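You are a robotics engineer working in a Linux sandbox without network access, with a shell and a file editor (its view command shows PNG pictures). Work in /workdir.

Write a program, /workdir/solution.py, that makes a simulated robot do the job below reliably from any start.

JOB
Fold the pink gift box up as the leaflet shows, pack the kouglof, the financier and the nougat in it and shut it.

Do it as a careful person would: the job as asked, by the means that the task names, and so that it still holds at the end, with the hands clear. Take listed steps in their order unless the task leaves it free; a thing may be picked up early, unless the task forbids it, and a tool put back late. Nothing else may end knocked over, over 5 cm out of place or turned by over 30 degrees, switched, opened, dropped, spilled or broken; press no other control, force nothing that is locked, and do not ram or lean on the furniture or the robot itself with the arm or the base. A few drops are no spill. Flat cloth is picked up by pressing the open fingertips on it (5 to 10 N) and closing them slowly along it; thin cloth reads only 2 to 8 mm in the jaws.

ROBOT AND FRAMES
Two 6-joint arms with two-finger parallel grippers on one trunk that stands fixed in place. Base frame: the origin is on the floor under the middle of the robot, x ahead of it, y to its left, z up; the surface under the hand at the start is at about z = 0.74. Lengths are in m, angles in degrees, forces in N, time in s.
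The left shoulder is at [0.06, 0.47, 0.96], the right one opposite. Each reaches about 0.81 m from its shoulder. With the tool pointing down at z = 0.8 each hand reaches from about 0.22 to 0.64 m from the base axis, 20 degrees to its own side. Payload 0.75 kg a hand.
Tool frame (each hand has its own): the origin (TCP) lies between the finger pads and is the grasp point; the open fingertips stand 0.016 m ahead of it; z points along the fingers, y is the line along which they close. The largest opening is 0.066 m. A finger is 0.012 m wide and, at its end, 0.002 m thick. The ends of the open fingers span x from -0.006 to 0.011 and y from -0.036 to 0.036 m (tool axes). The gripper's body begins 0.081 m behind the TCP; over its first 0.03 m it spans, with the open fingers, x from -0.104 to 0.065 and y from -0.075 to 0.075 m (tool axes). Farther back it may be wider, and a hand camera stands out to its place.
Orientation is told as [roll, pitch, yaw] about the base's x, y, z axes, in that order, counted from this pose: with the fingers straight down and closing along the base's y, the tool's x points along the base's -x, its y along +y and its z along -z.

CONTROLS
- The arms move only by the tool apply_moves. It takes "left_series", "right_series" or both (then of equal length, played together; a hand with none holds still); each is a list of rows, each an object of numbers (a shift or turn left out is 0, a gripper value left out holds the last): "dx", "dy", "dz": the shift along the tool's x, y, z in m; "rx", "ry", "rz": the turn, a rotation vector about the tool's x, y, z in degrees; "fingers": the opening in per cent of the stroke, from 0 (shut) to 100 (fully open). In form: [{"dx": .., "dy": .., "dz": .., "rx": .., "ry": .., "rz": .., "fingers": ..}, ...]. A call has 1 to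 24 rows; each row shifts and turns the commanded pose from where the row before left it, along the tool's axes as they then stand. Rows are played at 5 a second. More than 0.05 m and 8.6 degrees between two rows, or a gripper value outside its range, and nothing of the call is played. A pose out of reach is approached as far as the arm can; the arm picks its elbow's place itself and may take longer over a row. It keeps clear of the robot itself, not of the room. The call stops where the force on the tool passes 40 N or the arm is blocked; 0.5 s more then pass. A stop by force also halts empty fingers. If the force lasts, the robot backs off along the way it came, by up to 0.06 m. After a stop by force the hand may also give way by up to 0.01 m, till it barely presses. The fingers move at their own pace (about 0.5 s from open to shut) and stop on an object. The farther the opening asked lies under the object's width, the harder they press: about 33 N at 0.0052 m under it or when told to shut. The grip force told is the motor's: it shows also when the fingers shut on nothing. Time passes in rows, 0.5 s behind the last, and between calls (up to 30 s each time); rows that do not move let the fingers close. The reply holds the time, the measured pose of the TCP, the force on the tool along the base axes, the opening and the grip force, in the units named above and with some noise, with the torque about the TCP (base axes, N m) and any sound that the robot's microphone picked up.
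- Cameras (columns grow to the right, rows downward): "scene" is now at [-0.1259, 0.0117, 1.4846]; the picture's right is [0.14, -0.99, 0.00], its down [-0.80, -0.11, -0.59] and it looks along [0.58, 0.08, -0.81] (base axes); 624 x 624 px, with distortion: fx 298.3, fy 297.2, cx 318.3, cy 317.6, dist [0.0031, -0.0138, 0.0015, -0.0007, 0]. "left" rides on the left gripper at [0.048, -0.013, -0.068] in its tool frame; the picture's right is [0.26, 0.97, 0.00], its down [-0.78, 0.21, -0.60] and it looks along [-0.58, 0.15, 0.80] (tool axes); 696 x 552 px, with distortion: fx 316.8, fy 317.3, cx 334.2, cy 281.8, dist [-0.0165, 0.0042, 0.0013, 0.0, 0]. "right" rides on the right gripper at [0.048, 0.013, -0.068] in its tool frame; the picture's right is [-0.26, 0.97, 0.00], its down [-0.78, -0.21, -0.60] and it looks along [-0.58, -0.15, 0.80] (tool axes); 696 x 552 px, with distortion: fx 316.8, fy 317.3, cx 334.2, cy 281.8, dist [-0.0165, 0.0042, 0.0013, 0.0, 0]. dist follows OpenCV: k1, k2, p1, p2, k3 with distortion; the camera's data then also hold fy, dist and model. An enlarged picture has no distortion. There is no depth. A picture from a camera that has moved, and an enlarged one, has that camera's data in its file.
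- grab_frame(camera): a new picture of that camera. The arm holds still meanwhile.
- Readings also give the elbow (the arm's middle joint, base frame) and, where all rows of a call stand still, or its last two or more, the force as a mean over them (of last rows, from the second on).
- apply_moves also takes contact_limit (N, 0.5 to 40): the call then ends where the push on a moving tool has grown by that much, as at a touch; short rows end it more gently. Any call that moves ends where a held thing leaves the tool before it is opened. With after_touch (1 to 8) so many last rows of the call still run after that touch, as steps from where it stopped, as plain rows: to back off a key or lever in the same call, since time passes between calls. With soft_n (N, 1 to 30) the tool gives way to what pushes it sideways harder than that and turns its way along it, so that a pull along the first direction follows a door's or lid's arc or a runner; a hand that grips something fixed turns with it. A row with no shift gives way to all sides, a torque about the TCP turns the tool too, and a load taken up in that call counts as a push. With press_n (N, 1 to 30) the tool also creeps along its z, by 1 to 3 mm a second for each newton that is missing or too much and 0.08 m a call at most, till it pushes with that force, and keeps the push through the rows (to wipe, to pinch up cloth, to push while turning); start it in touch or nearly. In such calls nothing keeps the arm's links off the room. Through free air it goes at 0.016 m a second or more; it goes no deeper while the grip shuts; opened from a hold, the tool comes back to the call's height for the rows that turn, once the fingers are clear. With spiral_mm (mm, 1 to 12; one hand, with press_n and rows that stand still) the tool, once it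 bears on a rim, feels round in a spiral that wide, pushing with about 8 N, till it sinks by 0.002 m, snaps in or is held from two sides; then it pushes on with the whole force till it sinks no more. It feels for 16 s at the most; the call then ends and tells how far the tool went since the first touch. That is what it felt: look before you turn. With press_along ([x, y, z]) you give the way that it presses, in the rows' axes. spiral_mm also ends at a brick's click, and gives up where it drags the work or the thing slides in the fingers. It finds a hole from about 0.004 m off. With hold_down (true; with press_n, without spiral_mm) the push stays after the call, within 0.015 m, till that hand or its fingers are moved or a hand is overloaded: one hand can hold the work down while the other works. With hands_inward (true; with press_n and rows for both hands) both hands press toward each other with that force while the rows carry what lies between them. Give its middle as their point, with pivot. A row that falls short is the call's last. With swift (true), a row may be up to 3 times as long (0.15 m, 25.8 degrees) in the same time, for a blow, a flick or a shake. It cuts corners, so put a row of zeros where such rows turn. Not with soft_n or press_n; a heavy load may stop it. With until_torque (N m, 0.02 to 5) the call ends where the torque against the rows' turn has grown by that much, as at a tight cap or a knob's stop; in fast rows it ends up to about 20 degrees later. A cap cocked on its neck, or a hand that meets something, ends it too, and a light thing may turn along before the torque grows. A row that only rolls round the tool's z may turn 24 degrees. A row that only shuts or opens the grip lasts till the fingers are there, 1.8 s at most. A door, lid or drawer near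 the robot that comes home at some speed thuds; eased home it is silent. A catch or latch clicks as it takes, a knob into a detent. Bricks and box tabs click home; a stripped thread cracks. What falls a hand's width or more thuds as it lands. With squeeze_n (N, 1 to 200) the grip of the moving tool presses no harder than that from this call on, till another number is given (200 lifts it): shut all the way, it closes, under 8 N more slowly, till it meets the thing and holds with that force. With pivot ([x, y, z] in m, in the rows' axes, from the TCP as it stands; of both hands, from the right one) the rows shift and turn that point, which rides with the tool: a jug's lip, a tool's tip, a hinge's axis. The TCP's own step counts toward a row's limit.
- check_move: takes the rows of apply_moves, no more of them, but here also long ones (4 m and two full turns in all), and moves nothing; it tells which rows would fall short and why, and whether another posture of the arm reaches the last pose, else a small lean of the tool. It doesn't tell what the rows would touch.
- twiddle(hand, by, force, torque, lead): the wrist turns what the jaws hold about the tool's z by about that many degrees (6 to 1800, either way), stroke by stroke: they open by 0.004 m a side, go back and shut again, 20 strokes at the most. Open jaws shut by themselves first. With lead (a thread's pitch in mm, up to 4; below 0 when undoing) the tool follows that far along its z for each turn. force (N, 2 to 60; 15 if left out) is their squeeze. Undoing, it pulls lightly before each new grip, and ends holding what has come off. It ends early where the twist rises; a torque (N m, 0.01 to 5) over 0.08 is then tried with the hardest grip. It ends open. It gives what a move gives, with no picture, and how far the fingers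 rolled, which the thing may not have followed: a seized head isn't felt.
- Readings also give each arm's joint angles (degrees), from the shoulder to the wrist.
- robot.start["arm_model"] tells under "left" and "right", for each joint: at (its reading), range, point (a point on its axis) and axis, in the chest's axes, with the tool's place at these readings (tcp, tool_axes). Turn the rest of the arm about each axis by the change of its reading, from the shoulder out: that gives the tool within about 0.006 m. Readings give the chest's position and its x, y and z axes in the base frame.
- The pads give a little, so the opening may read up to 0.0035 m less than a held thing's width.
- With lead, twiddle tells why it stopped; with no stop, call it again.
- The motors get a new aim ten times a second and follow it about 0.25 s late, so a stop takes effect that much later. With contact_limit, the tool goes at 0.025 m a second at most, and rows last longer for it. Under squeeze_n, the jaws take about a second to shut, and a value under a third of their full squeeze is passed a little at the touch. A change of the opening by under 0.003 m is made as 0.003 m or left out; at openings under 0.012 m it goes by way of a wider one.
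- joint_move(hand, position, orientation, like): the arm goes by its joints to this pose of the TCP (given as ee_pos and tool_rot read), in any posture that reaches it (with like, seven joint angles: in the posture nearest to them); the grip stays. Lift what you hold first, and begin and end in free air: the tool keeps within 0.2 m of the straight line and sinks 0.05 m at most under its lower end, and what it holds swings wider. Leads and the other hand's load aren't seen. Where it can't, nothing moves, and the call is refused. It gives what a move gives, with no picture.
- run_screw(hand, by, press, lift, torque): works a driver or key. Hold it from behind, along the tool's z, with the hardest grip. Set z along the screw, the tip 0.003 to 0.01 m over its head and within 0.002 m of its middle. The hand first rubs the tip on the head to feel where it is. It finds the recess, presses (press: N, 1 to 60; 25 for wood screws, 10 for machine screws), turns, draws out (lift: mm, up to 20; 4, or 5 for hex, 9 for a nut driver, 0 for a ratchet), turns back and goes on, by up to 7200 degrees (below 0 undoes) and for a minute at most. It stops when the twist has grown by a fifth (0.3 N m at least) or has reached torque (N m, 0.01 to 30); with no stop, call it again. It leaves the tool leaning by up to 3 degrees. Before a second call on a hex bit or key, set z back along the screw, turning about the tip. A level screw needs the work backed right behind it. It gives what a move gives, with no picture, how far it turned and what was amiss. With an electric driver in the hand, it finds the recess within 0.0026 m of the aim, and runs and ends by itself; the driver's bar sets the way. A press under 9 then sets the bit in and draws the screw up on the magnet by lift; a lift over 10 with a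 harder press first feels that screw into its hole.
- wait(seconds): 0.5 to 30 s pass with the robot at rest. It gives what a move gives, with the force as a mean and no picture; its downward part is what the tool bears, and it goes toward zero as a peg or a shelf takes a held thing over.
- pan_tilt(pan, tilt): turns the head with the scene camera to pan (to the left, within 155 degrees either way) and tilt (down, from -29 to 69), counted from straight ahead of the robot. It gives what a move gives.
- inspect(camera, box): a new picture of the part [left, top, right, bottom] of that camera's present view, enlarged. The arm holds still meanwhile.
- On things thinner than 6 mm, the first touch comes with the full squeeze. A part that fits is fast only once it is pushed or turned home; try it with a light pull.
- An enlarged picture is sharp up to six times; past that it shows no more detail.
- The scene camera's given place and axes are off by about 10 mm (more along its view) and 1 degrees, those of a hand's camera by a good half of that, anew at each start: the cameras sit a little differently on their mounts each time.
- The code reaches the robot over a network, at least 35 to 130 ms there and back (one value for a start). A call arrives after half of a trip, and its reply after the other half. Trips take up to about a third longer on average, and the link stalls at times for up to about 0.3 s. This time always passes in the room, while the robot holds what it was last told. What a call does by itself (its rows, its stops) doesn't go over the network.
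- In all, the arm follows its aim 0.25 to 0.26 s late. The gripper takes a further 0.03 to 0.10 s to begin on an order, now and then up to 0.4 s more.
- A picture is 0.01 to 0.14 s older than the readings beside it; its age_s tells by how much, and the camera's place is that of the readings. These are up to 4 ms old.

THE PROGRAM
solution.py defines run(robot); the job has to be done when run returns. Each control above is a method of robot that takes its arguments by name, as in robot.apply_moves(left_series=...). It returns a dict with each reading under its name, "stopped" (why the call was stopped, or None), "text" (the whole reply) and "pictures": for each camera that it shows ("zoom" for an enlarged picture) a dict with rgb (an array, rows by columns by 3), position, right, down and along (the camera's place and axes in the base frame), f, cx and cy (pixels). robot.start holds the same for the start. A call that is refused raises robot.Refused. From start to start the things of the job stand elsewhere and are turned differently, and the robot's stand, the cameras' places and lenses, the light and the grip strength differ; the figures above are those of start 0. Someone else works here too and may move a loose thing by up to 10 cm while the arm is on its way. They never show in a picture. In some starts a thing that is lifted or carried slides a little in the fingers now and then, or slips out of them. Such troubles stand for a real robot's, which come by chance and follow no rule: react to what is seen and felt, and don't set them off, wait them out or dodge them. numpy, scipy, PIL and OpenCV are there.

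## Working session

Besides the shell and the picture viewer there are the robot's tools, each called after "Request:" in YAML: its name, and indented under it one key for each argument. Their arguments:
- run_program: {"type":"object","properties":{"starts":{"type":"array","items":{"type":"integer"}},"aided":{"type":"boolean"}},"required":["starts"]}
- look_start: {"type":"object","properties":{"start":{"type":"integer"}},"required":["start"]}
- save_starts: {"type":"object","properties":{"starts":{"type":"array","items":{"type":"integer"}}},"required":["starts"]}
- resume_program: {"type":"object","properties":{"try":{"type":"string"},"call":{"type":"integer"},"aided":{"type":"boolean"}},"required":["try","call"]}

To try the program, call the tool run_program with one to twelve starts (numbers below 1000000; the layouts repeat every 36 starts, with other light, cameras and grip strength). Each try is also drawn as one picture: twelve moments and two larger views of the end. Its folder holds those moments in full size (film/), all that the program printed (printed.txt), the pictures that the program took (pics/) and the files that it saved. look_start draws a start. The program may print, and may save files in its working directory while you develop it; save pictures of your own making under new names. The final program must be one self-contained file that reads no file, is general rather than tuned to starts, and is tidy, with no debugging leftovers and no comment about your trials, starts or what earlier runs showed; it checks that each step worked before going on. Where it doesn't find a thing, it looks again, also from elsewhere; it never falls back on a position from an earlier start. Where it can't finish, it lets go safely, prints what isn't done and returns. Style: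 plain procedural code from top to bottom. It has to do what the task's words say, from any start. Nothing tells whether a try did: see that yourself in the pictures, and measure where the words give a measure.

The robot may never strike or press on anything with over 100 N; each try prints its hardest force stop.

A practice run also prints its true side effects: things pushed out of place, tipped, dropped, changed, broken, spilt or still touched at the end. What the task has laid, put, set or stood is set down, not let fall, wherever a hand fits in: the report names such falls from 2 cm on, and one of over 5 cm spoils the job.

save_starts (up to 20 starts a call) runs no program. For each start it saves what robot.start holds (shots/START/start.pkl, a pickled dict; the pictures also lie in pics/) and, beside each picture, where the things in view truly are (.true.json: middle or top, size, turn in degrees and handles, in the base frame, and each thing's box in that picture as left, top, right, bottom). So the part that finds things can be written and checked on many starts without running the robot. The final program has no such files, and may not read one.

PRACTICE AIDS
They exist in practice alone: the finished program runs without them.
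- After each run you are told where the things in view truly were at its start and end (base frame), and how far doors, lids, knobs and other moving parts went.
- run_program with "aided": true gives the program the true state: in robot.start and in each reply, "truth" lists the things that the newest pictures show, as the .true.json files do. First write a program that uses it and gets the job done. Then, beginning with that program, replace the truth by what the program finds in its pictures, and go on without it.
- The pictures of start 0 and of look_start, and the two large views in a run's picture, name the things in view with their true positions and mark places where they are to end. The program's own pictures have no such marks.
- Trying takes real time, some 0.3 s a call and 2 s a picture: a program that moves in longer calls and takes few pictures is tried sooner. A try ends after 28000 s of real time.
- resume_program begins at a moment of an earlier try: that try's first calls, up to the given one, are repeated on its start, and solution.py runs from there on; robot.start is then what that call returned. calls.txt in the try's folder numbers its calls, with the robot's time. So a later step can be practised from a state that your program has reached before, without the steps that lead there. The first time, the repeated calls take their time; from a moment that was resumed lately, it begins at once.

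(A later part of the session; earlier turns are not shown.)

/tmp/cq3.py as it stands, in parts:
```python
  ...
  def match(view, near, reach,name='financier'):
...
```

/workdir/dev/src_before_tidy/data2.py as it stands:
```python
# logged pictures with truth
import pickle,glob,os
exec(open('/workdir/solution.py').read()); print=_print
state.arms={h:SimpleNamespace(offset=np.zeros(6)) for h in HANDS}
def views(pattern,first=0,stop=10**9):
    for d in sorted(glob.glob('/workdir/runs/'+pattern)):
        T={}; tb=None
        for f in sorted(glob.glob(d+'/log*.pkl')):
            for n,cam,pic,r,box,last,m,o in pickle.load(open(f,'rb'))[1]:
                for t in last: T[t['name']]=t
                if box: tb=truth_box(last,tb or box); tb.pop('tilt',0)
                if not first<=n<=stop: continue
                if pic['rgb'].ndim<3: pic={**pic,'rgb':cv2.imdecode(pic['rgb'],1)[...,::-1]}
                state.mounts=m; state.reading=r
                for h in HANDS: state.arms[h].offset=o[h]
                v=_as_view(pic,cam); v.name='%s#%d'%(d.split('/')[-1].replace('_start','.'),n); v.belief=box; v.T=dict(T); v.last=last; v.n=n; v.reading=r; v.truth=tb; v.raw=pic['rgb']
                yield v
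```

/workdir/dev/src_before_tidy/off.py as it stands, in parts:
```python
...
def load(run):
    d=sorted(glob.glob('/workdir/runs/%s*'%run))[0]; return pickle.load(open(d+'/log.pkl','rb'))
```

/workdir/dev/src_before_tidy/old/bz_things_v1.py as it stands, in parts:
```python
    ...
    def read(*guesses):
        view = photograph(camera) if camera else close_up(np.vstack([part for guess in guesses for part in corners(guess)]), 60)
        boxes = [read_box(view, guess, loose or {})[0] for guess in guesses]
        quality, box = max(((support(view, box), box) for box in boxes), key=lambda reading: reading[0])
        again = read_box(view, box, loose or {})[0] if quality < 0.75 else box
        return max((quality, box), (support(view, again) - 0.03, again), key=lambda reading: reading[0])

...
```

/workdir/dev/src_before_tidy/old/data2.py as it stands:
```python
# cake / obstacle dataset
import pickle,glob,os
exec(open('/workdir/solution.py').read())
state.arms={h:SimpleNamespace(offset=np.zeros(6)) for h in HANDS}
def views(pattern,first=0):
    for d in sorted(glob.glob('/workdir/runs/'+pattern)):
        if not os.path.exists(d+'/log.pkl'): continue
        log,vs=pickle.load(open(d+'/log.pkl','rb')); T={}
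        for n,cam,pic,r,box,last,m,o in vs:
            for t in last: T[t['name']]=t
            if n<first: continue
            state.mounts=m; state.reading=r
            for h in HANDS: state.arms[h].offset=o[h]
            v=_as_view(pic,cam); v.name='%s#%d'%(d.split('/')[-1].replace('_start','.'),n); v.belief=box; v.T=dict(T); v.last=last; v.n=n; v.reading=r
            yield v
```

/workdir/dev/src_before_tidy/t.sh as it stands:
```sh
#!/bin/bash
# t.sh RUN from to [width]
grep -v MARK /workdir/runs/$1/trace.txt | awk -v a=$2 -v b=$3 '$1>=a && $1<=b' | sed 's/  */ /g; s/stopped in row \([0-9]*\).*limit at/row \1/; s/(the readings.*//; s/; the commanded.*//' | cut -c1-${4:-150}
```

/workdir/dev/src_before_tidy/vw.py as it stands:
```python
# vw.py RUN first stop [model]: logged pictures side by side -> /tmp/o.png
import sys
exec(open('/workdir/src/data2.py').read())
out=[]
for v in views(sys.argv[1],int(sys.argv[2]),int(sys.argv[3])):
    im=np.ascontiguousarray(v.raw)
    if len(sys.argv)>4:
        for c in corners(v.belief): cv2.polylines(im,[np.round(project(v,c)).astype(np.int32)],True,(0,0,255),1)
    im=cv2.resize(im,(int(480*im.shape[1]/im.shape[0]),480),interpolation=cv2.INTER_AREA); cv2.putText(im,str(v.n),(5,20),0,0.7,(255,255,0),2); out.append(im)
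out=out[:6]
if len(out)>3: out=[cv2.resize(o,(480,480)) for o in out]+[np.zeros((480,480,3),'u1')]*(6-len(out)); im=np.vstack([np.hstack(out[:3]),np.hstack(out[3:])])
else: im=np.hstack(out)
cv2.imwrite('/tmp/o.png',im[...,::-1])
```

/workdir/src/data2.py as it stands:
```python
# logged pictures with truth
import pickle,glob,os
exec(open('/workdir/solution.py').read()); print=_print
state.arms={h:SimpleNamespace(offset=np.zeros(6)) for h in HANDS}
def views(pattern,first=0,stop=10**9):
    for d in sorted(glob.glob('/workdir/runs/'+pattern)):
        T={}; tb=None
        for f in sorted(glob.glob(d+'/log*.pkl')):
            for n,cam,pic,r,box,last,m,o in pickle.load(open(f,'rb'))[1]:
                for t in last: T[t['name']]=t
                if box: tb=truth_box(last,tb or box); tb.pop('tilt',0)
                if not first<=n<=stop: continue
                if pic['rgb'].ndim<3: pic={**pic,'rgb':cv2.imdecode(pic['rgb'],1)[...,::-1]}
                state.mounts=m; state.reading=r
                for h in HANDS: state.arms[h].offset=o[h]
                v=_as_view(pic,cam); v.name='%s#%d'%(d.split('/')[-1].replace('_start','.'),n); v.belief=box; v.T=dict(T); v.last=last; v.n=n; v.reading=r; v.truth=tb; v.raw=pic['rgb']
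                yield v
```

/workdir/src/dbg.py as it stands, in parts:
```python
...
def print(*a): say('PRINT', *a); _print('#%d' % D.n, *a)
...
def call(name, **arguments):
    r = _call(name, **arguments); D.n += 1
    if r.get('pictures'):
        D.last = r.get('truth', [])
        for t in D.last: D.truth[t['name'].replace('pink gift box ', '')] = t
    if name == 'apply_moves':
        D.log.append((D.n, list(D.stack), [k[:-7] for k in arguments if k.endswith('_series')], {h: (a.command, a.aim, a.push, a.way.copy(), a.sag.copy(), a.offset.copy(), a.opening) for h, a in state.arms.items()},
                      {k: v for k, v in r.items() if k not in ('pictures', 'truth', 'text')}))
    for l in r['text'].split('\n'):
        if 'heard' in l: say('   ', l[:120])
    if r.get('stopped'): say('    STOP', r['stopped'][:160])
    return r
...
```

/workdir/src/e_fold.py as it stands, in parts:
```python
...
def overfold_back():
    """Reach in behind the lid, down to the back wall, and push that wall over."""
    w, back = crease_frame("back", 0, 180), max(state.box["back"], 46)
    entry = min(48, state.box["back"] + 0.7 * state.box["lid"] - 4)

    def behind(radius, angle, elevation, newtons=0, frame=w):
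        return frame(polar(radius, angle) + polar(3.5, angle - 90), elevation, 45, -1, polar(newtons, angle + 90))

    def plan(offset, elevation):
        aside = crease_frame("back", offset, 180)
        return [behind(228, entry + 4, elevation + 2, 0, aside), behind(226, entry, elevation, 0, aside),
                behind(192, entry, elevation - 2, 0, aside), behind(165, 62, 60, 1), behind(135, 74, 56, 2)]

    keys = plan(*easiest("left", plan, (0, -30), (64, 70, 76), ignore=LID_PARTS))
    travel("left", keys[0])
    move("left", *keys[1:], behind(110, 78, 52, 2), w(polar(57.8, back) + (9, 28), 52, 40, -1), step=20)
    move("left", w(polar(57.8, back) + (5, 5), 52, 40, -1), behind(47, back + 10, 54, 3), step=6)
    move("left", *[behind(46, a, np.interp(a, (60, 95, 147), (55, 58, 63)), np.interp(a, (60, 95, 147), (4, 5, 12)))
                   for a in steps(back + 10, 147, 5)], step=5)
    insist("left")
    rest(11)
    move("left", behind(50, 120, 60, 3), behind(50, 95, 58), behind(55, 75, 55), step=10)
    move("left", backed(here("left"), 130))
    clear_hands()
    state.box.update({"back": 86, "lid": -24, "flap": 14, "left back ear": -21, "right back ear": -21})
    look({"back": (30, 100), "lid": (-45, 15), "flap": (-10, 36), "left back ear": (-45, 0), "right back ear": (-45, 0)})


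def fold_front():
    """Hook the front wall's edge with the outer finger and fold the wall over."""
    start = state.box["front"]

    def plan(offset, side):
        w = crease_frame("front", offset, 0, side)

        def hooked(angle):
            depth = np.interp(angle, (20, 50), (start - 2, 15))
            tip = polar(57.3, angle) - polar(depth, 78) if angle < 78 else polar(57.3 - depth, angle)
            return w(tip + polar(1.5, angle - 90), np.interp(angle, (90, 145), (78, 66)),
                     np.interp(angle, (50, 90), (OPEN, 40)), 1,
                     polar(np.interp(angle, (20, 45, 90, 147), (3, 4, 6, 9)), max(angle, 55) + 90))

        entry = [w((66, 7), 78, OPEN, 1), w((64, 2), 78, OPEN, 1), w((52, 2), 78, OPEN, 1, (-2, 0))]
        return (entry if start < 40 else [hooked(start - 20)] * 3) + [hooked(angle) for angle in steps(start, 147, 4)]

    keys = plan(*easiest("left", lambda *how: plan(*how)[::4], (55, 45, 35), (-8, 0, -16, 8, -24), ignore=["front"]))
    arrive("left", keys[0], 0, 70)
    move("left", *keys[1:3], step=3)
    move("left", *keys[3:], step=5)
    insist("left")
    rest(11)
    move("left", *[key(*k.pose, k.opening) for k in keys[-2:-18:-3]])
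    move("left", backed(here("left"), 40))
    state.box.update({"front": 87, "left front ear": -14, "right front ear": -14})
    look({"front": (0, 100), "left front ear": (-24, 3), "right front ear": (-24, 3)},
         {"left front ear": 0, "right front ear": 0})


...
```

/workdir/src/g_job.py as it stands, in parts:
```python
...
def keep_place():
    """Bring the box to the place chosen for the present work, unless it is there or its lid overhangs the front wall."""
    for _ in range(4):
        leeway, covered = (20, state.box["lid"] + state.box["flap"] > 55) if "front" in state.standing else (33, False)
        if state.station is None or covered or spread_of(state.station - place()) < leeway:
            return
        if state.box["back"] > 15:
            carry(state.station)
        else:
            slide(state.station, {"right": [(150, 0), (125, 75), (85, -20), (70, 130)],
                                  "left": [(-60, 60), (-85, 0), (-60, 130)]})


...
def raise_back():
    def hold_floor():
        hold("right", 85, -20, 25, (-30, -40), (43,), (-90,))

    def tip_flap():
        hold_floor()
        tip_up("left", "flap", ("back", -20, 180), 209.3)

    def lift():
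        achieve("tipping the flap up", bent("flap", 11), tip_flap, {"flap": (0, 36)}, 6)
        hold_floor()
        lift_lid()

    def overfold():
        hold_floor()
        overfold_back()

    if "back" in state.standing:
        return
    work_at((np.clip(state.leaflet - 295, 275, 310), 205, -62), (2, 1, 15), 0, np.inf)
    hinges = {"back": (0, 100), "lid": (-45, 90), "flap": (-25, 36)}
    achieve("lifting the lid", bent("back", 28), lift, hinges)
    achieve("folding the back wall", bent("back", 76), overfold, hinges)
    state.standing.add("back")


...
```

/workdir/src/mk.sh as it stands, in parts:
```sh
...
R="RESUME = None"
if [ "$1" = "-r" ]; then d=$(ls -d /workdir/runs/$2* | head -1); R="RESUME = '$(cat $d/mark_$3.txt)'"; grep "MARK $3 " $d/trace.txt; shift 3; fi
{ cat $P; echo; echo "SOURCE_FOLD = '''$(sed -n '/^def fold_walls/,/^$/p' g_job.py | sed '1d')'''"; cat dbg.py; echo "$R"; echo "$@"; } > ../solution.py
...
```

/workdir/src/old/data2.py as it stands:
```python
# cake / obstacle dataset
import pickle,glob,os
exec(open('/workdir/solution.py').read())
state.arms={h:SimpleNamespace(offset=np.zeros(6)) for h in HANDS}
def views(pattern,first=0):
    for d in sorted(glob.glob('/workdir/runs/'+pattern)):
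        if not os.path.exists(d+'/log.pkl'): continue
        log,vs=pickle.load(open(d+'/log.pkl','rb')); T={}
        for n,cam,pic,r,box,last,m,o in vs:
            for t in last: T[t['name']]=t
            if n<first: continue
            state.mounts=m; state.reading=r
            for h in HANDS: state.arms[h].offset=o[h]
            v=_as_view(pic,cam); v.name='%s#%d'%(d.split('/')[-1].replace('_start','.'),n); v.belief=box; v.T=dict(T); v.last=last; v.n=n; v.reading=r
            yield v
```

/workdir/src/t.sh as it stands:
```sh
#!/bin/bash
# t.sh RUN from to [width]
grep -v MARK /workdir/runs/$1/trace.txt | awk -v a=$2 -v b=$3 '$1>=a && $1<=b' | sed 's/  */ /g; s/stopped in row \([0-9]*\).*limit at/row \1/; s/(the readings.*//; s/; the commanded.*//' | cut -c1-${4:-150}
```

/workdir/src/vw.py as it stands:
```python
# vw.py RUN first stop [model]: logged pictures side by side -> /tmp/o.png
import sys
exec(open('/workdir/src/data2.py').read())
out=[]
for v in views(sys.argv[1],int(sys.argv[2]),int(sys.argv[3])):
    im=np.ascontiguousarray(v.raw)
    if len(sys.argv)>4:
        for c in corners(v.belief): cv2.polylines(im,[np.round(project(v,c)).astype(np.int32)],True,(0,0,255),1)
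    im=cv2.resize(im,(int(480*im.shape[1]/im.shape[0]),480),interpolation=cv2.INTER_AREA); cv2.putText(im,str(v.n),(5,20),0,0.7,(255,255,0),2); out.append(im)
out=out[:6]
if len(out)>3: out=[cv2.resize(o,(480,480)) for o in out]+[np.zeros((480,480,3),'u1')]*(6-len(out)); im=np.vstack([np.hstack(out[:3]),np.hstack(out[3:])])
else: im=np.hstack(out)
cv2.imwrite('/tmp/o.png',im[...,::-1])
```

```bash
cd /workdir/src; ./t.sh 115_start24 300 388 170; ./t.sh 115_start24 470 500 170;  echo; ./t.sh 115_start29 560 620 170
```

```text
 302 peak (388 193 -108) l[32 -5 27 e -3 -6 -9 F -0 -0 0 g40] r[137 6 -0 e 3 0 -0 F 1 -1 26 g0]
 305 look (388 193 -108) | q 0.90 
 312 look (387 192 -108) | q 0.92 
 326 pressed r[137 5 -0 e 2 -0 1 F 3 -0 27 g0]
 327 fold_front
 336 peak (387 192 -108) l[27 2 30 e -8 2 -6 F 0 0 -0 g41] r[136 5 -0 e 2 -0 1 F 4 -1 28 g0]
 339 look (387 192 -108) | q 0.88 
 346 look (387 191 -108) | q 0.91 
 346 carry [ 380. 240. -107.]
 347 look (387 191 -108) | q 0.91 
 353 grip l[-40 107 169 e 0 1 -3 F 1 3 3 g2]
 373 pressed r[136 5 -0 e 1 -0 0 F -2 -0 24 g0]
 374 fold_front
 385 peak (400 230 -106) back 89 lid -22 l[29 -1 33 e -6 -1 -3 F 0 -1 1 g41] r[135 6 -0 e 1 -0 0 F 1 -1 26 g0]
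 388 look (400 230 -106) | q 0.91 
 470 peak (385 198 -107) front 39 l[-95 -71 24 e -0 -1 -0 F 0 -8 27 g55]
 473 look (388 197 -107) front 18 | q 0.87 
 489 pressed r[138 6 -0 e 3 1 1 F 1 -0 24 g0]
 490 fold_front

 565 pressed l[-64 -11 4 e 1 -1 0 F 3 2 21 g0]
 566 crease_top right
 581 peak (319 110 -82) front 85 back 81 rfe 147 rbe 122 rw 66 ro 94 rt 87 ri -7 l[-65 -10 4 e -0 -0 0 F 3 1 23 g0] r[101 -4 60 e -3 3 1 F 6 -2 31 g0]
 583 look (319 110 -82) rfe 94 rbe 84 rw 59 ro 64 rt 55 ri 3 | q 0.94 rt 60!55
 583 roll_over right
 583 plan r (-90,8,0) | box -3
 593 look (319 111 -82) rfe 89 ro 54 rt 49 ri 63 | q 0.93 
 600 look (318 113 -82) | q 0.97 
 601 plan r (-45,8,-90) | box -0
 604 look (318 113 -82) | q 0.97 rfe 52!89
 613 pressed r[51 -6 3 e 1 -1 2 F -1 0 22 g0]
 614 look (317 112 -82) | q 0.96 rfe 52!89
 614 square_back left
 614 plan l (20,-1) | other -7 box -3
```

```bash
cd /workdir/src; cat b_see.py | sed -n 1,407p
```

```text
# ---------------------------------------------------------------- box model

def panel_table():
    """Each panel's parent, a point on its hinge, the way it points and its outline, on the flat blank."""
    def mirrored(half):
        return half + [(-u, v) for u, v in reversed(half)]

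    panels = {
        "floor": (None, (0, 0), (0, 1), mirrored([(108.2, -51.5), (108.2, 51.5)])),
        "front": ("floor", (0, -51.5), (0, -1),
                  mirrored([(4, -98.6), (9, -102.5), (11, -108.8), (105.3, -108.8), (105.3, -51.5)])),
        "back": ("floor", (0, 51.5), (0, 1), mirrored([(105.3, 51.5), (105.3, 109.3)])),
        "lid": ("back", (0, 109.3), (0, 1), mirrored([(97.3, 109.3), (97.3, 209)])),
        "flap": ("lid", (0, 209), (0, 1),
                 mirrored([(92.2, 209), (92.2, 238), (89.5, 249), (82, 257.5), (70, 260.8)])),
    }
    ear = [(105.3, 54.3), (148.5, 54.3), (152.5, 58), (152.5, 91), (127.3, 105.2), (105.3, 106.7)]
    wing = [(97.3, 111.5), (105, 113), (117, 119.5), (130, 132.5), (145.7, 154.5), (145.7, 185.5), (97.3, 202)]
    for side, s in (("left", -1), ("right", 1)):
        for name, parent, hinge, outline in (
                ("front ear", "front", 105.3, [(u, -v) for u, v in reversed(ear)]),
                ("back ear", "back", 105.3, ear),
                ("wing", "lid", 97.3, wing),
                ("outer", "floor", 108.2, [(108.2, -52.5), (166.3, -52.5), (166.3, 52.5), (108.2, 52.5)]),
                ("top", side + " outer", 166.3, [(166.3, -48.5), (173.2, -48.5), (173.2, 48.5), (166.3, 48.5)]),
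                ("inner", side + " top", 173.2, [(173.2, -48.3), (229, -46), (229, -9.5), (231.5, -9.5),
                                                 (231.5, 9.5), (229, 9.5), (229, 46), (173.2, 48.3)])):
            panels[side + " " + name] = (parent, (s * hinge, 0), (s, 0), [(s * u, v) for u, v in outline[::s]])
    return {name: SimpleNamespace(parent=parent, hinge=vec(*hinge, CARD / 2), outward=vec(*outward, 0),
                                  outline=np.array([(u, v, CARD / 2) for u, v in outline]))
            for name, (parent, hinge, outward, outline) in panels.items()}


PANELS = panel_table()
HINGES = list(PANELS)[1:]


def placements(box):
    """For each panel, the rotation and shift that take it from the flat blank into the room."""
    placed = {"floor": (turn(Z, box["yaw"]), vec(box["x"], box["y"], TABLE))}
    for name in HINGES:
        panel = PANELS[name]
        axes, shift = placed[panel.parent]
        fold = turn(vec(panel.outward[1], -panel.outward[0], 0), box[name])
        placed[name] = axes @ fold, shift + axes @ (panel.hinge - fold @ panel.hinge)
    return placed


def flat_box(x, y, yaw):
    return {"x": x, "y": y, "yaw": yaw, **dict.fromkeys(HINGES, 0.0)}


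def corners(box):
    return [PANELS[name].outline @ axes.T + shift for name, (axes, shift) in placements(box).items()]


def at(u, v, z):
    """A point of the box frame, in the room."""
    return vec(state.box["x"], state.box["y"], TABLE) + along(u, v, z)


def along(u, v, z):
    """A direction of the box frame, in the room."""
    return turn(Z, state.box["yaw"]) @ vec(u, v, z)


def silhouette(outlines, shape):
    mask = np.zeros(shape[:2], np.uint8)
    for outline in outlines:
        cv2.fillPoly(mask, [np.round(outline * 8).astype(np.int32)], 1, shift=3)
    return mask


PANEL_MAPS = np.array([silhouette([2 * panel.outline[:, :2] + 540], (1080, 1080)) for panel in PANELS.values()], bool)


def on_panel(number, points):
    """Whether points of the flat blank lie on a panel."""
    cells = np.clip(np.round(2 * points[..., :2] + 540), 0, 1079).astype(int)
    return PANEL_MAPS[number, cells[..., 1], cells[..., 0]]


def border_samples(spacing=5.0):
    """Points on the panels' borders: their panel's number, place and outward direction on the flat blank."""
    samples = []
    for number, panel in enumerate(PANELS.values()):
        for a, b in zip(panel.outline, np.roll(panel.outline, -1, axis=0)):
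            count, normal = int(np.linalg.norm(b - a) / spacing), unit(np.cross(b - a, Z))
            normal *= -1 if on_panel(number, (a + b) / 2 + normal) else 1
            samples += [(number, *(a + (b - a) * (i + 0.5) / count), *normal) for i in range(count)]
    samples = np.array(samples)
    return samples[:, 0].astype(int), samples[:, 1:4], samples[:, 4:]


BORDER_PANEL, BORDER_POINT, BORDER_NORMAL = border_samples()
BORDER_CUT = ~np.any([on_panel(number, BORDER_POINT + BORDER_NORMAL) for number in range(len(PANELS))], axis=0)
BORDER_HINGE = ~BORDER_CUT & (np.sum(BORDER_NORMAL * [list(PANELS.values())[n].outward for n in BORDER_PANEL], axis=1) < -0.99)


def stacked(box):
    return [np.array(part) for part in zip(*placements(box).values())]


def border(box, eye, chosen=slice(None)):
    """Border points on the faces that look toward `eye`, with the outward direction and the face's normal at each."""
    axes, shifts = (part[BORDER_PANEL[chosen]] for part in stacked(box))
    points = np.einsum("nij,nj->ni", axes, BORDER_POINT[chosen]) + shifts
    faces = axes[:, :, 2] * np.sign(np.sum((eye - points) * axes[:, :, 2], axis=1, keepdims=True))
    return points + faces * CARD / 2, np.einsum("nij,nj->ni", axes, BORDER_NORMAL[chosen]), faces


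def first_hit(box, eye, points):
    """The share of the way from the eye to each point at which the line of sight meets the card."""
    axes, shifts = stacked(box)
    origins, rays = np.einsum("pi,pij->pj", eye - shifts, axes)[:, None], (points - eye) @ axes
    shares = (CARD / 2 - origins[..., 2]) / (rays[..., 2] + 1e-9)
    hits = on_panel(np.arange(len(axes))[:, None], origins + rays * shares[..., None])
    return np.where(hits, shares, np.inf).min(0)


# ---------------------------------------------------------------- pictures

def colour_maps(rgb):
    """For each pixel: how surely it is the card's pink, whether it is the robot's grey, its shade, whether the robot is near."""
    red, green, blue = np.moveaxis(np.log(rgb + 8), -1, 0)
    tint = blue - green + 0.75 * (red - green)
    wood = tint[(rgb[..., 0] > 0.6 * np.percentile(rgb[..., 0], 90)) & (tint > -0.28)]
    contrast = np.clip((262 - rgb[..., 1]) / 45, 0.3, 1)
    level = (np.percentile(wood, 12) + 0.02) * contrast if wood.size else 0
    grey = (red - blue < np.interp(rgb[..., 0], (70, 130), (0.36, 0.05))) & (rgb[..., 1] < 215)
    pink = np.clip((tint - level - 0.05 * contrast) / (0.13 * contrast), 0, 1) * ~grey
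    robot = cv2.dilate(cv2.erode(np.uint8(grey), np.ones((5, 5))), np.ones((17, 17)))
    return np.dstack([pink, grey, green, robot]).astype(np.float32)


def as_view(picture, camera):
    """A picture with its lens and told place; for a hand's camera also its place in the tool."""
    left, _, right = np.linalg.svd(np.array([picture["right"], picture["down"], picture["along"]]).T)
    rgb = cv2.GaussianBlur(picture["rgb"].astype(np.float32), (0, 0), 0.7)
    view = SimpleNamespace(camera=camera, rgb=rgb, colours=colour_maps(rgb),
                           told=(1000 * np.array(picture["position"]), left @ right),
                           focal=vec(picture["f"], picture.get("fy", picture["f"])),
                           centre=vec(picture["cx"], picture["cy"]), dist=picture.get("dist", [0] * 5))
    if camera in HANDS:
        point, axes = read_pose(camera)
        view.joints = read_joints(camera)
        view.told = axes.T @ (view.told[0] - point), axes.T @ view.told[1]
    view.pose = camera_pose(view)
    return view


def camera_pose(view, mount=None, offset=None):
    mount = state.mounts[view.camera] if mount is None else mount
    point, axes = view.told[0] + view.told[1] @ mount[3:], view.told[1] @ turn(mount[:3], 1)
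    if view.camera not in HANDS:
        return point, axes
    tips, tool = forward(view.camera, view.joints + (state.arms[view.camera].offset if offset is None else offset))
    return tips + tool @ point, tool @ axes


def project(view, points, pose=None):
    origin, axes = pose or view.pose
    local = (points - origin) @ axes
    x, y = np.moveaxis(np.clip(local[..., :2] / np.maximum(local[..., 2:], 1), -1.8, 1.8), -1, 0)
    k1, k2, p1, p2, k3 = view.dist
    r2 = np.minimum(x * x + y * y, 2.4)
    gain = 1 + k1 * r2 + k2 * r2 ** 2 + k3 * r2 ** 3
    return view.centre + view.focal * np.stack([x * gain + 2 * p1 * x * y + p2 * (r2 + 2 * x * x),
                                                y * gain + p1 * (r2 + 2 * y * y) + 2 * p2 * x * y], -1)


def sample(image, pixels):
    pixels = pixels.astype(np.float32)
    return cv2.remap(image, pixels[..., 0], pixels[..., 1], cv2.INTER_LINEAR, borderMode=cv2.BORDER_CONSTANT)


def photograph(camera):
    return as_view(call("grab_frame", camera=camera)["pictures"][camera], camera)


def overviews():
    """Pictures of the whole table, with the head turned further for each."""
    for pan in (10, -8, 28):
        call("pan_tilt", pan=pan, tilt=53)
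        state.overview = photograph("scene")
        yield state.overview


def close_up(points, margin=25):
    """An enlarged picture of the head camera that holds these points."""
    pixels = project(state.overview, np.asarray(points))
    low, high = pixels.min(0), pixels.max(0)
    size = state.overview.rgb.shape[0]
    half = int(min(max(52, (high - low).max() / 2 + margin / 3), size / 2 - 1))
    u, v = np.clip((low + high) / 2, half, size - half).astype(int).tolist()
    reply = call("inspect", camera="scene", box=[u - half, v - half, u + half, v + half])
    return as_view(reply["pictures"]["zoom"], "scene")


def search(view, box, reach, turns, cell=4.0):
    """The shift and turn on the table that lay the box's silhouette best on the pink in a picture."""
    eye, size = view.pose[0], int(310 / cell)
    span = int(reach / cell) + size
    grid = np.arange(-span, span + 1) * cell
    gx, gy = np.meshgrid(box["x"] + grid, box["y"] + grid)
    pixels = project(view, np.dstack([gx, gy, np.full_like(gx, TABLE + CARD)]))
    score = sample(2 * view.colours[..., 0] + view.colours[..., 1] - 1, pixels)
    found = []
    for yaw in box["yaw"] + np.asarray(turns):
        shadows = [eye[:2] + (c[:, :2] - eye[:2]) * (eye[2] - TABLE - CARD) / (eye[2] - c[:, 2:])
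                   for c in corners({**box, "yaw": yaw})]
        inside = silhouette([(s - (box["x"], box["y"])) / cell + size for s in shadows], (2 * size + 1,) * 2)
        around = cv2.dilate(inside, np.ones((13, 13), np.uint8))
        template = 2 * inside.astype(np.float32) - around
        _, best, _, (i, j) = cv2.minMaxLoc(cv2.matchTemplate(score, template, cv2.TM_CCORR))
        found.append((best / around.sum(), grid[i + size], grid[j + size], yaw))
    quality, dx, dy, yaw = max(found)
    return {**box, "x": box["x"] + dx, "y": box["y"] + dy, "yaw": yaw}, quality


def expected_edges(view, box, pose=None):
    """The border samples that a picture should show, with their pixels and normals there.

    Where a sample stands before more card, `inside` is set, and `lag` tells how far off in pixels the change of shade lies.
    """
    pose = pose or view.pose
    points, outward, faces = border(box, pose[0])
    sight = (pose[0] - points) / np.linalg.norm(pose[0] - points, axis=1, keepdims=True)
    across = np.cross(sight, np.cross(outward, faces))
    across *= np.sign(np.sum(across * outward, axis=1, keepdims=True)) / np.linalg.norm(across, axis=1, keepdims=True)
    own, near, far = first_hit(box, pose[0], np.r_[points - 3 * outward, points + 3 * across, points + 6 * across]).reshape(3, -1)
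    folds = np.array([0] + [box[name] for name in HINGES])[BORDER_PANEL] * BORDER_HINGE
    free = np.isinf(near) & np.isinf(far)
    inside = np.isfinite(near) & np.isfinite(far) & ((near > 1.008) | (np.abs(np.abs(folds) - 62) < 42) & (near > 0.99))
    chosen = np.flatnonzero((own > 1) & (np.sum(faces * sight, axis=1) > 0.1) & (free | inside))
    concave = np.sign(np.sum(faces * stacked(box)[0][BORDER_PANEL, :, 2], axis=1))
    lag = -CARD / 2 * (faces * (BORDER_CUT & (np.sum(outward * sight, axis=1) > 0))[:, None]
                       + outward * (concave * np.tan(np.radians(np.clip(folds, -100, 100)) / 2))[:, None])
    pixels, tangents, aside, lag = project(view, (points + [0 * lag, np.cross(outward, faces), across, lag])[:, chosen], pose)
    normals = (tangents - pixels)[:, ::-1] * (1, -1) / (np.linalg.norm(tangents - pixels, axis=1, keepdims=True) + 1e-9)
    normals *= np.sign(np.sum(normals * (aside - pixels), axis=1, keepdims=True))
    return SimpleNamespace(chosen=chosen, pixels=pixels, normals=normals, inside=inside[chosen],
                           lag=np.sum((lag - pixels) * normals, axis=1) * inside[chosen])


def edge_profiles(view, edges, reach):
    """Offsets along the edges' normals, how clearly an edge shows at each, and whether the robot is in the way there."""
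    offsets = np.arange(-reach - 5, reach + 5.1, 0.5)
    if not len(edges.chosen):
        return offsets[10:-10], *np.zeros((2, 0, len(offsets) - 20))
    across = edges.pixels[:, None] + edges.normals[:, None] * (offsets + edges.lag[:, None])[..., None]
    pink, grey, shade, robot = np.moveaxis(sample(view.colours, across), -1, 0)

    def at_offset(profile, pixels):
        return profile[:, 10 + int(2 * pixels):len(offsets) - 10 + int(2 * pixels)]

    ending = (sum(at_offset(pink, d) for d in (-3, -1.5, -0.5)) - at_offset(pink, 0.5) - 2 * at_offset(pink, 1.5)) / 3
    slope = np.abs(np.gradient(shade, axis=1))
    change = sum(at_offset(slope, d) * (3 - abs(d)) for d in np.arange(-2.5, 2.6, 0.5)) / 3
    change = np.maximum(change - 2 * (at_offset(slope, -5) + at_offset(slope, 5)) - 0.03, 0)
    change *= np.minimum(at_offset(pink, -5), at_offset(pink, 5)) / (change + 0.08)
    hidden = np.where(edges.inside[:, None], np.maximum(at_offset(grey, -5), at_offset(grey, 5)),
                      np.minimum(at_offset(grey, 1.5), at_offset(grey, 3)))
    strength = np.where(edges.inside[:, None], change, np.maximum(ending, 0.6 * change)) * (1 - hidden)
    return offsets[10:-10], strength, np.maximum(hidden, at_offset(robot, 0))


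def find_edges(view, box, reach, pose=None):
    """Where edges show near the expected ones: sample numbers, pixels and normals."""
    edges = expected_edges(view, box, pose)
    offsets, strength, _ = edge_profiles(view, edges, reach)
    best = np.argmax(strength - 0.3 * np.abs(offsets) / reach, axis=1)
    weights = np.maximum(strength - 0.3, 0) ** 2 * (np.abs(offsets - offsets[best, None]) < 2.2)
    found = weights.max(1) > 0.02
    shifts = weights[found] @ offsets / weights[found].sum(1)
    return edges.chosen[found], edges.pixels[found] + edges.normals[found] * shifts[:, None], edges.normals[found]


def evidence(view, box):
    """For each expected edge: how clearly it shows and how surely it should; and the edges themselves."""
    edges = expected_edges(view, box)
    _, strength, hidden = edge_profiles(view, edges, 2)
    strength = strength.max(1, initial=0)
    return strength, np.maximum(1 - hidden.max(1, initial=0), strength > 0.3), edges


def agreement(view, box):
    """The expected edges that the picture bears out, less a share of those that it belies."""
    strength, due, edges = evidence(view, box)
    return np.sum(strength - due * np.where(edges.inside, 0.25, 0.35))


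def edge_errors(view, box, edges, pose=None):
    pose = pose or view.pose
    chosen, pixels, normals = edges
    return np.sum((project(view, border(box, pose[0], chosen)[0], pose) - pixels) * normals, axis=1)


def robust_fit(errors, spread, noise, guess=0, rounds=10):
    """Parameters, near zero by `spread`, that make the errors small; outliers count little."""
    def residuals(x):
        e = errors(x * spread) / noise
        return np.r_[np.sign(e) * np.sqrt(np.log1p(e * e)), x]

    return least_squares(residuals, guess / spread, max_nfev=rounds, xtol=1e-3).x * spread


def fit_box(view, box, spreads, reaches=(14, 7, 4, 3)):
    """Fit the named entries of the box to a picture."""
    names, spread, start = list(spreads), vec(*spreads.values()), dict(box)

    def changed(x):
        return {**start, **{name: start[name] + d for name, d in zip(names, x)}}

    x = np.zeros(len(names))
    for reach in reaches:
        edges = find_edges(view, changed(x), reach)
        if len(edges[0]) < 12:
            return start
        x = robust_fit(lambda x: edge_errors(view, changed(x), edges), spread, max(1.0, reach / 4), x)
    return changed(x)


RANGES = {"front": (0, 150), "back": (0, 150), "lid": (-50, 93), "flap": (-25, 125), "ear": (-45, 160),
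          "wing": (-10, 175), "outer": (0, 92), "top": (0, 100), "inner": (0, 125)}
FOLLOWERS = {"back": "lid", "lid": "flap", **{side + part: side + " inner" for side in HANDS for part in (" outer", " top")}}


def doubtful(view, box):
    """The hinges that carry a panel whose edges a picture does not bear out."""
    strength, due, edges = evidence(view, box)
    missed = np.bincount(BORDER_PANEL[edges.chosen], np.maximum(due - 0.5, 0) * np.where(strength > 0.3, -0.6, 2), len(PANELS))
    names = {name for name, count in zip(PANELS, missed) if count > 3}
    for name in reversed(HINGES):
        if name in names:
            names.add(PANELS[name].parent)
    return [name for name in HINGES if name in names]


def sweep(view, box, name, low, high, toll=0):
    """The box with one hinge at the angle that fits a picture best; a turn has to gain more than `toll`.

    The panel that follows may go along or keep its direction.
    """
    follower = FOLLOWERS.get(name)

    def merit(guess):
        change = abs(guess[name] - box[name])
        return agreement(view, guess) - change / 40 - toll * min(1, change / 12)

    guesses = [{**box, name: angle} for angle in np.arange(low, high + 1, 1.5 if name in ("back", "lid") else 3)]
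    if follower:
        low, high = RANGES[follower.split()[-1]]
        guesses += [{**guess, follower: angle} for guess in guesses
                    for angle in [box[follower] + box[name] - guess[name]] if low < angle < high]
    return max([box] + guesses, key=merit)


def refined(view, box, loose):
    spreads = {"x": 6, "y": 6, "yaw": 3, **{name: 1.5 for name in HINGES if abs(box[name]) > 1.5 and name not in state.locked}}
    return fit_box(view, box, {**spreads, **dict.fromkeys(loose, 4)}, (8, 4, 3))


def read_box(view, box, loose):
    """The box as a picture shows it.  The hinges named in `loose` may be anywhere within their ranges."""
    for _ in range(3):
        box = rough = fit_box(view, box, {"x": 6, "y": 6, "yaw": 3}, (14, 7))
        for name, (low, high) in loose.items():
            box = sweep(view, box, name, low, high)
        box = refined(view, box, loose)
        if spread_of(place(box) - place(rough)) < 6:
            break
    return box


def revised(view, box, suspects=()):
    """The box with those hinges set right that a picture shows to have turned unawares."""
    names = suspects
    for _ in range(5):
        guesses = [(sweep(view, box, name, *RANGES[name.split()[-1]], 5), name)
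                   for name in sorted({*names, *doubtful(view, box)} - state.locked)]
        guesses = [(agreement(view, guess), name, guess) for guess, name in guesses if abs(guess[name] - box[name]) > 3]
        if not guesses:
            break
        _, name, guess = max(guesses)
        box = refined(view, guess, [name, FOLLOWERS.get(name, name)])
        names = [other for _, other, _ in guesses if other != name]
    return box


def fit_camera(view, box, reaches):
    """The camera's pose as the flat blank's outline tells it, and the edges that tell so."""
    pose = view.pose
    for reach in reaches:
        edges = find_edges(view, box, reach, pose)
        if len(edges[0]) < 30:
            return None

        def changed(x, start=pose):
            return start[0] + x[3:], start[1] @ turn(x[:3], 1)

        pose = changed(robust_fit(lambda x: edge_errors(view, box, edges, changed(x)), vec(3, 3, 3, 15, 15, 15),
                                  max(0.7, reach / 5)))
    good = np.abs(edge_errors(view, box, edges, pose)) < 1.5
    return tuple(part[good] for part in edges) if good.sum() > max(30, 0.6 * len(good)) else None
```

```bash
cd /workdir/src; ./t.sh 115_start24 205 306 170; echo; ./t.sh 115_start29 440 484 170; echo; ./t.sh 115_start29 614 720 170
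```

```text
 207 look (380 202 -107) back 87 flap 18 | q 0.85 front 66!1
 207 tip_up left right inner
 212 look (380 202 -107) | q 0.62 front 66!1
 227 peak (382 200 -108) ri 11 l[202 -29 12 e 5 -3 6 F 6 4 15 g53]
 237 peak (386 198 -110) ri 43 l[194 -29 26 e 5 -2 8 F 1 -2 30 g52]
 242 look (388 203 -110) ri 21 | q 0.72 front 66!1
 242 tip_up left left inner
 245 look (388 203 -110) | q 0.81 front 66!1
 259 peak (391 200 -108) li 10 l[-200 -33 11 e -3 -4 1 F -3 2 18 g50]
 269 peak (391 200 -108) li 42 l[-192 -33 25 e -2 -3 -1 F -5 -3 26 g50]
 272 look (388 195 -108) li 20 | q 0.86 front 66!1
 275 look (388 195 -108) | q 0.85 front 66!1
 278 look (388 195 -108) | q 0.83 front 66!1
 291 pressed r[138 6 -0 e 2 0 0 F -1 -1 23 g0]
 292 look (388 193 -108) | q 0.82 front 66!1
 292 fold_front
 302 peak (388 193 -108) l[32 -5 27 e -3 -6 -9 F -0 -0 0 g40] r[137 6 -0 e 3 0 -0 F 1 -1 26 g0]
 305 look (388 193 -108) | q 0.90 

 449 pressed r[30 -0 3 e 0 -0 3 F 1 -2 24 g0]
 450 fold_ear left back
 457 peak (325 111 -82) back 78 lbe 143 l[-80 31 26 e 1 4 2 F -1 -3 1 g0] r[30 0 3 e 0 -0 3 F -1 0 26 g0]
 460 look (325 111 -82) lbe 85 | q 0.97 
 478 pressed r[51 -6 3 e 1 -0 0 F 0 0 21 g0]
 479 square_back left
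 479 plan l (20,-1) | other 5 box -2
 484 grip l[-106 26 31 e -0 -3 -2 F 2 1 0 g2] r[50 -5 3 e 1 -1 0 F 0 -1 22 g0]

 614 look (317 112 -82) | q 0.96 rfe 52!89
 614 square_back left
 614 plan l (20,-1) | other -7 box -3
 622 grip l[-105 26 29 e 0 -1 -3 F 1 0 0 g2] r[50 -5 3 e 1 -1 2 F -2 -1 22 g0]
 625 peak (316 112 -81) back 92 lbe 95 rbe 88 l[-102 18 23 e 0 -3 -3 F 2 7 10 g2] r[50 -6 3 e 1 -1 2 F -2 0 24 g0]
 627 look (316 112 -81) back 82 lbe 85 rbe 84 | q 0.94 rfe 53!89
 633 look (316 110 -81) | q 0.97 
 634 plan r (-45,8,-90) | box 1
 637 look (316 110 -81) | q 0.96 rfe 52!89
 646 pressed r[51 -3 3 e 1 2 1 F 0 1 21 g0]
 647 look (316 110 -81) | q 0.96 rfe 52!89
 647 square_back left
 647 plan l (20,-1) | other -6 box -3
 652 grip l[-105 26 30 e 0 -1 -2 F 2 0 3 g2] r[51 -4 3 e 1 1 1 F 0 -0 22 g0]
 655 peak (314 110 -80) back 93 lbe 95 rbe 88 l[-102 18 24 e -0 -3 -2 F 2 7 12 g2] r[51 -4 3 e 1 1 1 F 0 -1 23 g0]
 657 look (314 110 -80) back 82 lbe 85 rbe 84 | q 0.94 rfe 53!89
 663 look (313 108 -80) | q 0.97 
 671 pressed l[-63 -10 4 e 2 0 0 F 4 3 22 g0]
 672 look (313 107 -80) | q 0.95 rfe 54!89
 672 crease_top right
 686 peak (312 108 -80) rbe 103 ro 87 rt 93 ri 2 l[-64 -10 4 e 1 -0 0 F 3 4 20 g0] r[101 -8 60 e -3 -2 -2 F 3 -4 26 g0]
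 688 look (312 108 -80) rbe 84 ro 59 rt 57 ri 29 | q 0.92 rfe 53!89 rt 36!57 ri 54!29
 688 roll_over right
 688 plan r (-90,16,0) | box 5
 696 heard: click
 698 look (312 108 -80) front 88 back 87 ro 90 rt 82 ri 98 | q 0.90 
 698 click_home right
 704 look (312 108 -80) rbe 89 rt 87 ri 92 | q 0.93 
 704 == 8 work_at((330, 110, -97))
 704 == 9 raise_strip("left")
 704 carry [330. 110. -97.]
 711 look (310 109 -80) | q 0.97 
 717 grip l[-40 -51 32 e 0 1 -0 F -2 0 0 g2]
```

```bash
cd /workdir/src; ./t.sh 115_start24 180 207 170; python3 vw.py 115_start24 195 246 m
```

```text
 187 peak (269 209 -65) back 154 lid -49 lbe -57 rbe -57 rw -7 l[-1 32 15 e -1 2 3 F -0 10 22 g45] r[87 -20 1 e 2 -0 -1 F 1 -2 23 g0]
 196 look (269 208 -65) back 90 lid -25 lbe -31 rw -1 | q 0.96 
 196 == 3 raise_front()
 196 carry [ 380. 200. -107.]
 197 look (269 208 -65) | q 0.95 
 200 look (269 208 -65) rbe -31 | q 0.96 front 66!1
 202 grip l[-41 97 171 e -1 -2 -2 F 1 1 3 g2]
 207 look (380 202 -107) back 87 flap 18 | q 0.85 front 66!1
 207 tip_up left right inner
```

View /tmp/o.png

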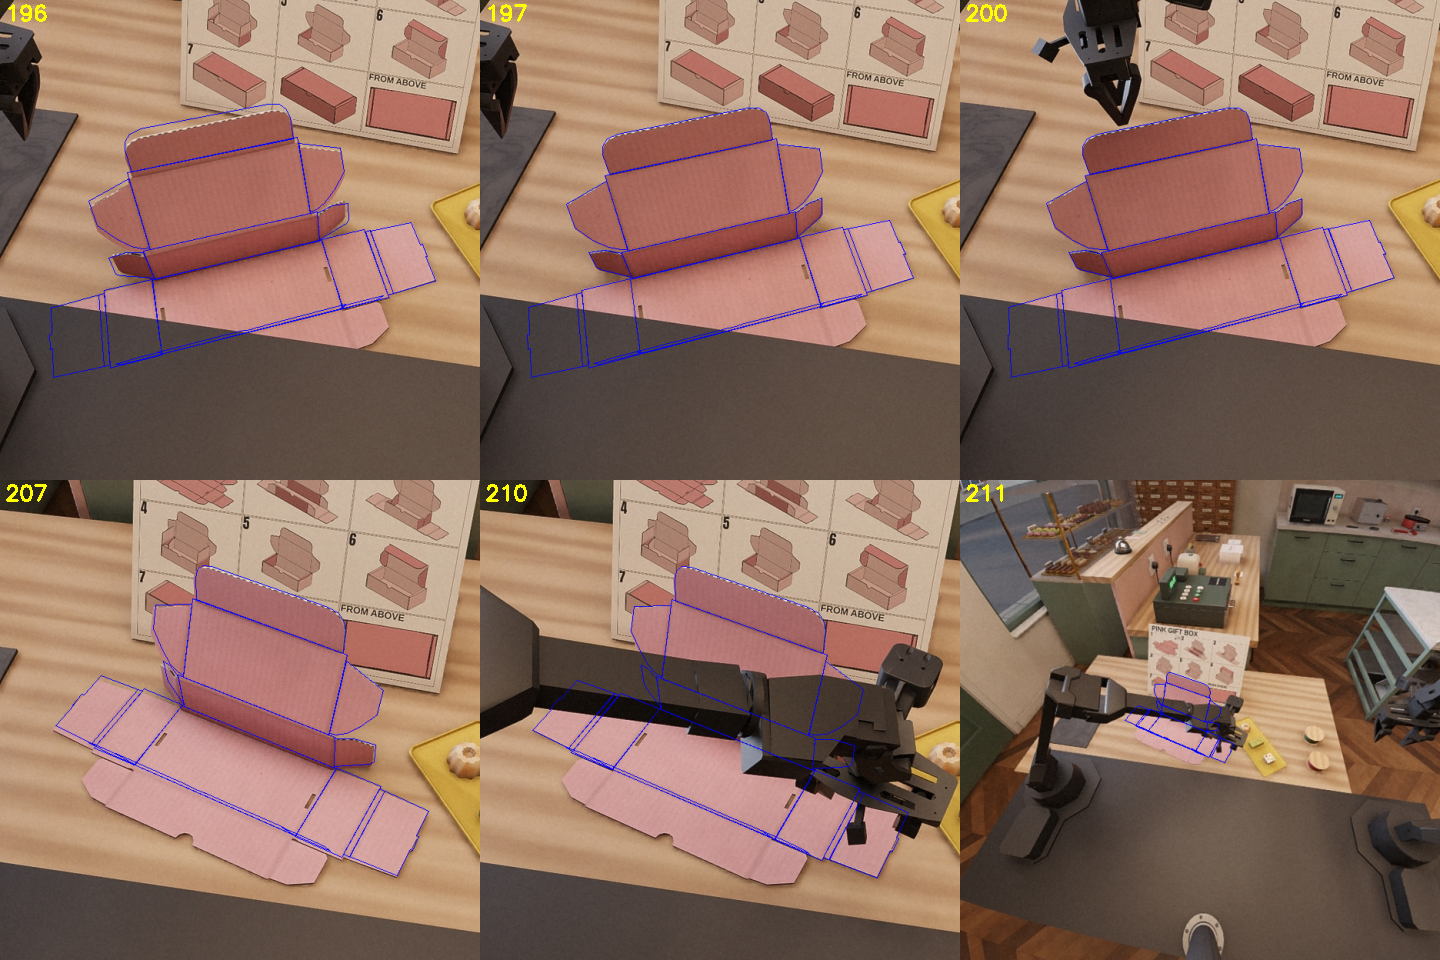

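```bash
cd /workdir/src; cat data2.py; ls ../runs | awk -F_ '{print $1}' | uniq -c | tail -22 | tr '\n' ' '; cat > evo.py <<'E'
"""evo.py RUNPREFIX...: true angles at the start of each step up to the right lock"""
import sys,glob,pickle,re
for pre in sys.argv[1:]:
  for d in sorted(glob.glob('/workdir/runs/%s_start*'%pre)):
    try: lines=open(d+'/trace.txt').read().split('\n')
    except: continue
    views=[]
    for f in sorted(glob.glob(d+'/log*.pkl')):
        views+=[(v[0],{t['name'].replace('pink gift box ',''):t['now'] for t in v[5] if 'now' in t}) for v in pickle.load(open(f,'rb'))[1]]
    def truth(n):
        o={}
        for m,t in views:
            if m<=n: o.update(t)
        return o
    out=[]
    for l in lines:
        m=re.match(r'\s*(\d+)\s+(fold_front|fold_ear \w+ \w+|raise_side right|square_back \w+|crease_top right|roll_over right|click_home right|STOP|== 9)',l)
        if not m: continue
        if m[2]=='== 9': break
        t=truth(int(m[1])); nm=''.join(w[0] for w in m[2].replace('_',' ').split())
        if nm=='S': out.append('STOP'); continue
        s='%s %.0f/%.0f'%(nm,t.get('back wall',0),t.get('front wall',0))
        if nm in('ctr','ror'): s+='(e%.0f,%.0f w%.0f l%.0f'%(t.get('right back ear',0),t.get('right front ear',0),t.get('right lid wing',0),t.get('lid',0))+(' %.0f,%.0f,%.0f)'%(t.get('right outer wall',0),t.get('right wall top',0),t.get('right inner wall',0)))
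        out.append(s)
    print(d.split('/')[-1],' '.join(out))
E
python3 evo.py 111 115
```

```text
# logged pictures with truth
import pickle,glob,os
exec(open('/workdir/solution.py').read()); print=_print
state.arms={h:SimpleNamespace(offset=np.zeros(6)) for h in HANDS}
def views(pattern,first=0,stop=10**9):
    for d in sorted(glob.glob('/workdir/runs/'+pattern)):
        T={}; tb=None
        for f in sorted(glob.glob(d+'/log*.pkl')):
            for n,cam,pic,r,box,last,m,o in pickle.load(open(f,'rb'))[1]:
                for t in last: T[t['name']]=t
                if box: tb=truth_box(last,tb or box); tb.pop('tilt',0)
                if not first<=n<=stop: continue
                if pic['rgb'].ndim<3: pic={**pic,'rgb':cv2.imdecode(pic['rgb'],1)[...,::-1]}
                state.mounts=m; state.reading=r
                for h in HANDS: state.arms[h].offset=o[h]
                v=_as_view(pic,cam); v.name='%s#%d'%(d.split('/')[-1].replace('_start','.'),n); v.belief=box; v.T=dict(T); v.last=last; v.n=n; v.reading=r; v.truth=tb; v.raw=pic['rgb']
                yield v
      1 104       9 105       1 106       1 107       1 108       1 109       1 110      10 111       1 112       1 113      10 114       5 115       1 116       1 117       1 118       1 119       1 120       1 121       1 122       1 123       1 124       1 125 111_start36 ff 89/17 ferf 87/83 ferb 87/81 rsr 78/81 sbr 78/89 ctr 88/89(e82,90 w-1 l-22 36,1,38) ror 86/89(e83,89 w-1 l-22 51,54,33) chr 88/89
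111_start37 ff 90/18 ferf 87/83 ferb 87/81 rsr 79/81 sbr 79/89 ctr 89/89(e85,82 w-2 l-28 34,1,41) ror 88/86(e85,83 w-1 l-28 50,55,40) chr 88/88
111_start38 ff 78/17 ferf 75/82 ferb 75/78 rsr 74/78 sbr 74/88 ctr 84/88(e84,87 w-1 l-13 35,1,42) ror 84/85(e84,88 w-1 l-13 52,55,27) chr 88/88
111_start39 ff 84/19 ferf 84/82 ferb 84/80 rsr 78/79 sbr 78/88 ctr 88/88(e84,90 w-1 l-23 36,1,39) ror 86/88(e84,91 w-1 l-23 57,63,4) chr 86/88 ror 86/88(e89,89 w-1 l-23 90,70,107) STOP STOP chr 88/88
111_start40 ff 88/18 ferf 85/80 ferb 85/79 rsr 76/79 sbr 76/86 ctr 88/86(e88,88 w-1 l-21 33,1,42) ror 87/85(e88,88 w-1 l-21 52,56,40) chr 88/88
111_start41 ff 89/18 ferf 87/82 ferb 87/78 rsr 80/78 sbr 80/89 ctr 89/89(e87,88 w-0 l-24 38,1,38) ror 89/88(e87,88 w-0 l-24 51,56,33) chr 88/88
111_start42 ff 86/18 ferf 84/82 ferb 84/78 rsr 75/78 sbr 75/88 ctr 86/88(e87,88 w-1 l-18 36,1,41) ror 85/88(e87,88 w-1 l-18 52,55,42) STOP chr 88/88
111_start44 ff 86/18 ferf 85/82 ferb 85/77 rsr 78/77 sbr 77/89 ctr 88/89(e87,90 w-0 l-24 35,1,40) ror 88/89(e87,89 w-0 l-24 51,57,21) chr 88/89
111_start45 ff 86/18 ferf 82/82 ferb 82/77 rsr 78/77 sbr 78/89 ctr 88/89(e87,92 w-1 l-25 46,1,21) ror 88/89(e87,90 w-1 l-25 53,57,17) chr 88/88
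111_start53 ff 88/17 ferf 86/81 ferb 86/77 rsr 75/77 sbr 75/89 ctr 88/89(e86,89 w-1 l-18 33,1,40) ror 88/89(e86,89 w-1 l-18 50,58,41) chr 88/89
115_start20 STOP ff 85/18 ferf 83/81 ferb 83/77 ferb 88/81 rsr 78/79 sbr 78/86 felb 84/86 sbl 80/86 ctr 86/86(e86,89 w27 l-18 47,1,21) ror 86/86(e86,89 w27 l-18 52,56,20) chr 88/88
115_start22 ff 83/18 ferf 82/80 ferb 82/78 rsr 77/78 sbr 77/86 ctr 88/86(e83,90 w-1 l-21 40,1,32) ror 86/86(e83,89 w-1 l-21 52,54,26) chr 88/88
115_start24 ff 86/1 ff 86/1 ff 90/1 ff 89/1 ff 88/18 ferf 86/79 ferb 86/76 rsr 78/76 sbr 78/85 ctr 89/85(e84,92 w-1 l-23 38,1,35) ror 87/85(e84,92 w-1 l-23 51,53,31) chr 88/88
115_start27 ff 90/18 ferf 88/82 ferb 88/79 rsr 82/78 sbr 82/89 ctr 89/89(e83,85 w1 l-25 36,1,41) ror 86/88(e83,89 w1 l-25 51,55,36) chr 88/88
115_start29 ff 84/18 ferf 83/81 ferb 83/74 ferb 86/82 rsr 78/82 sbr 78/88 felb 84/88 sbl 78/88 ctr 85/88(e84,90 w57 l-18 35,1,37) STOP sbr 81/88 ctr 86/88(e84,90 w57 l-18 50,1,18) ror 79/85(e84,94 w59 l-18 64,55,3) sbl 81/84 sbl 81/84 ctr 81/84(e84,89 w59 l-19 53,49,63) ror 83/84(e84,89 w59 l-19 59,57,29) chr 87/88
```

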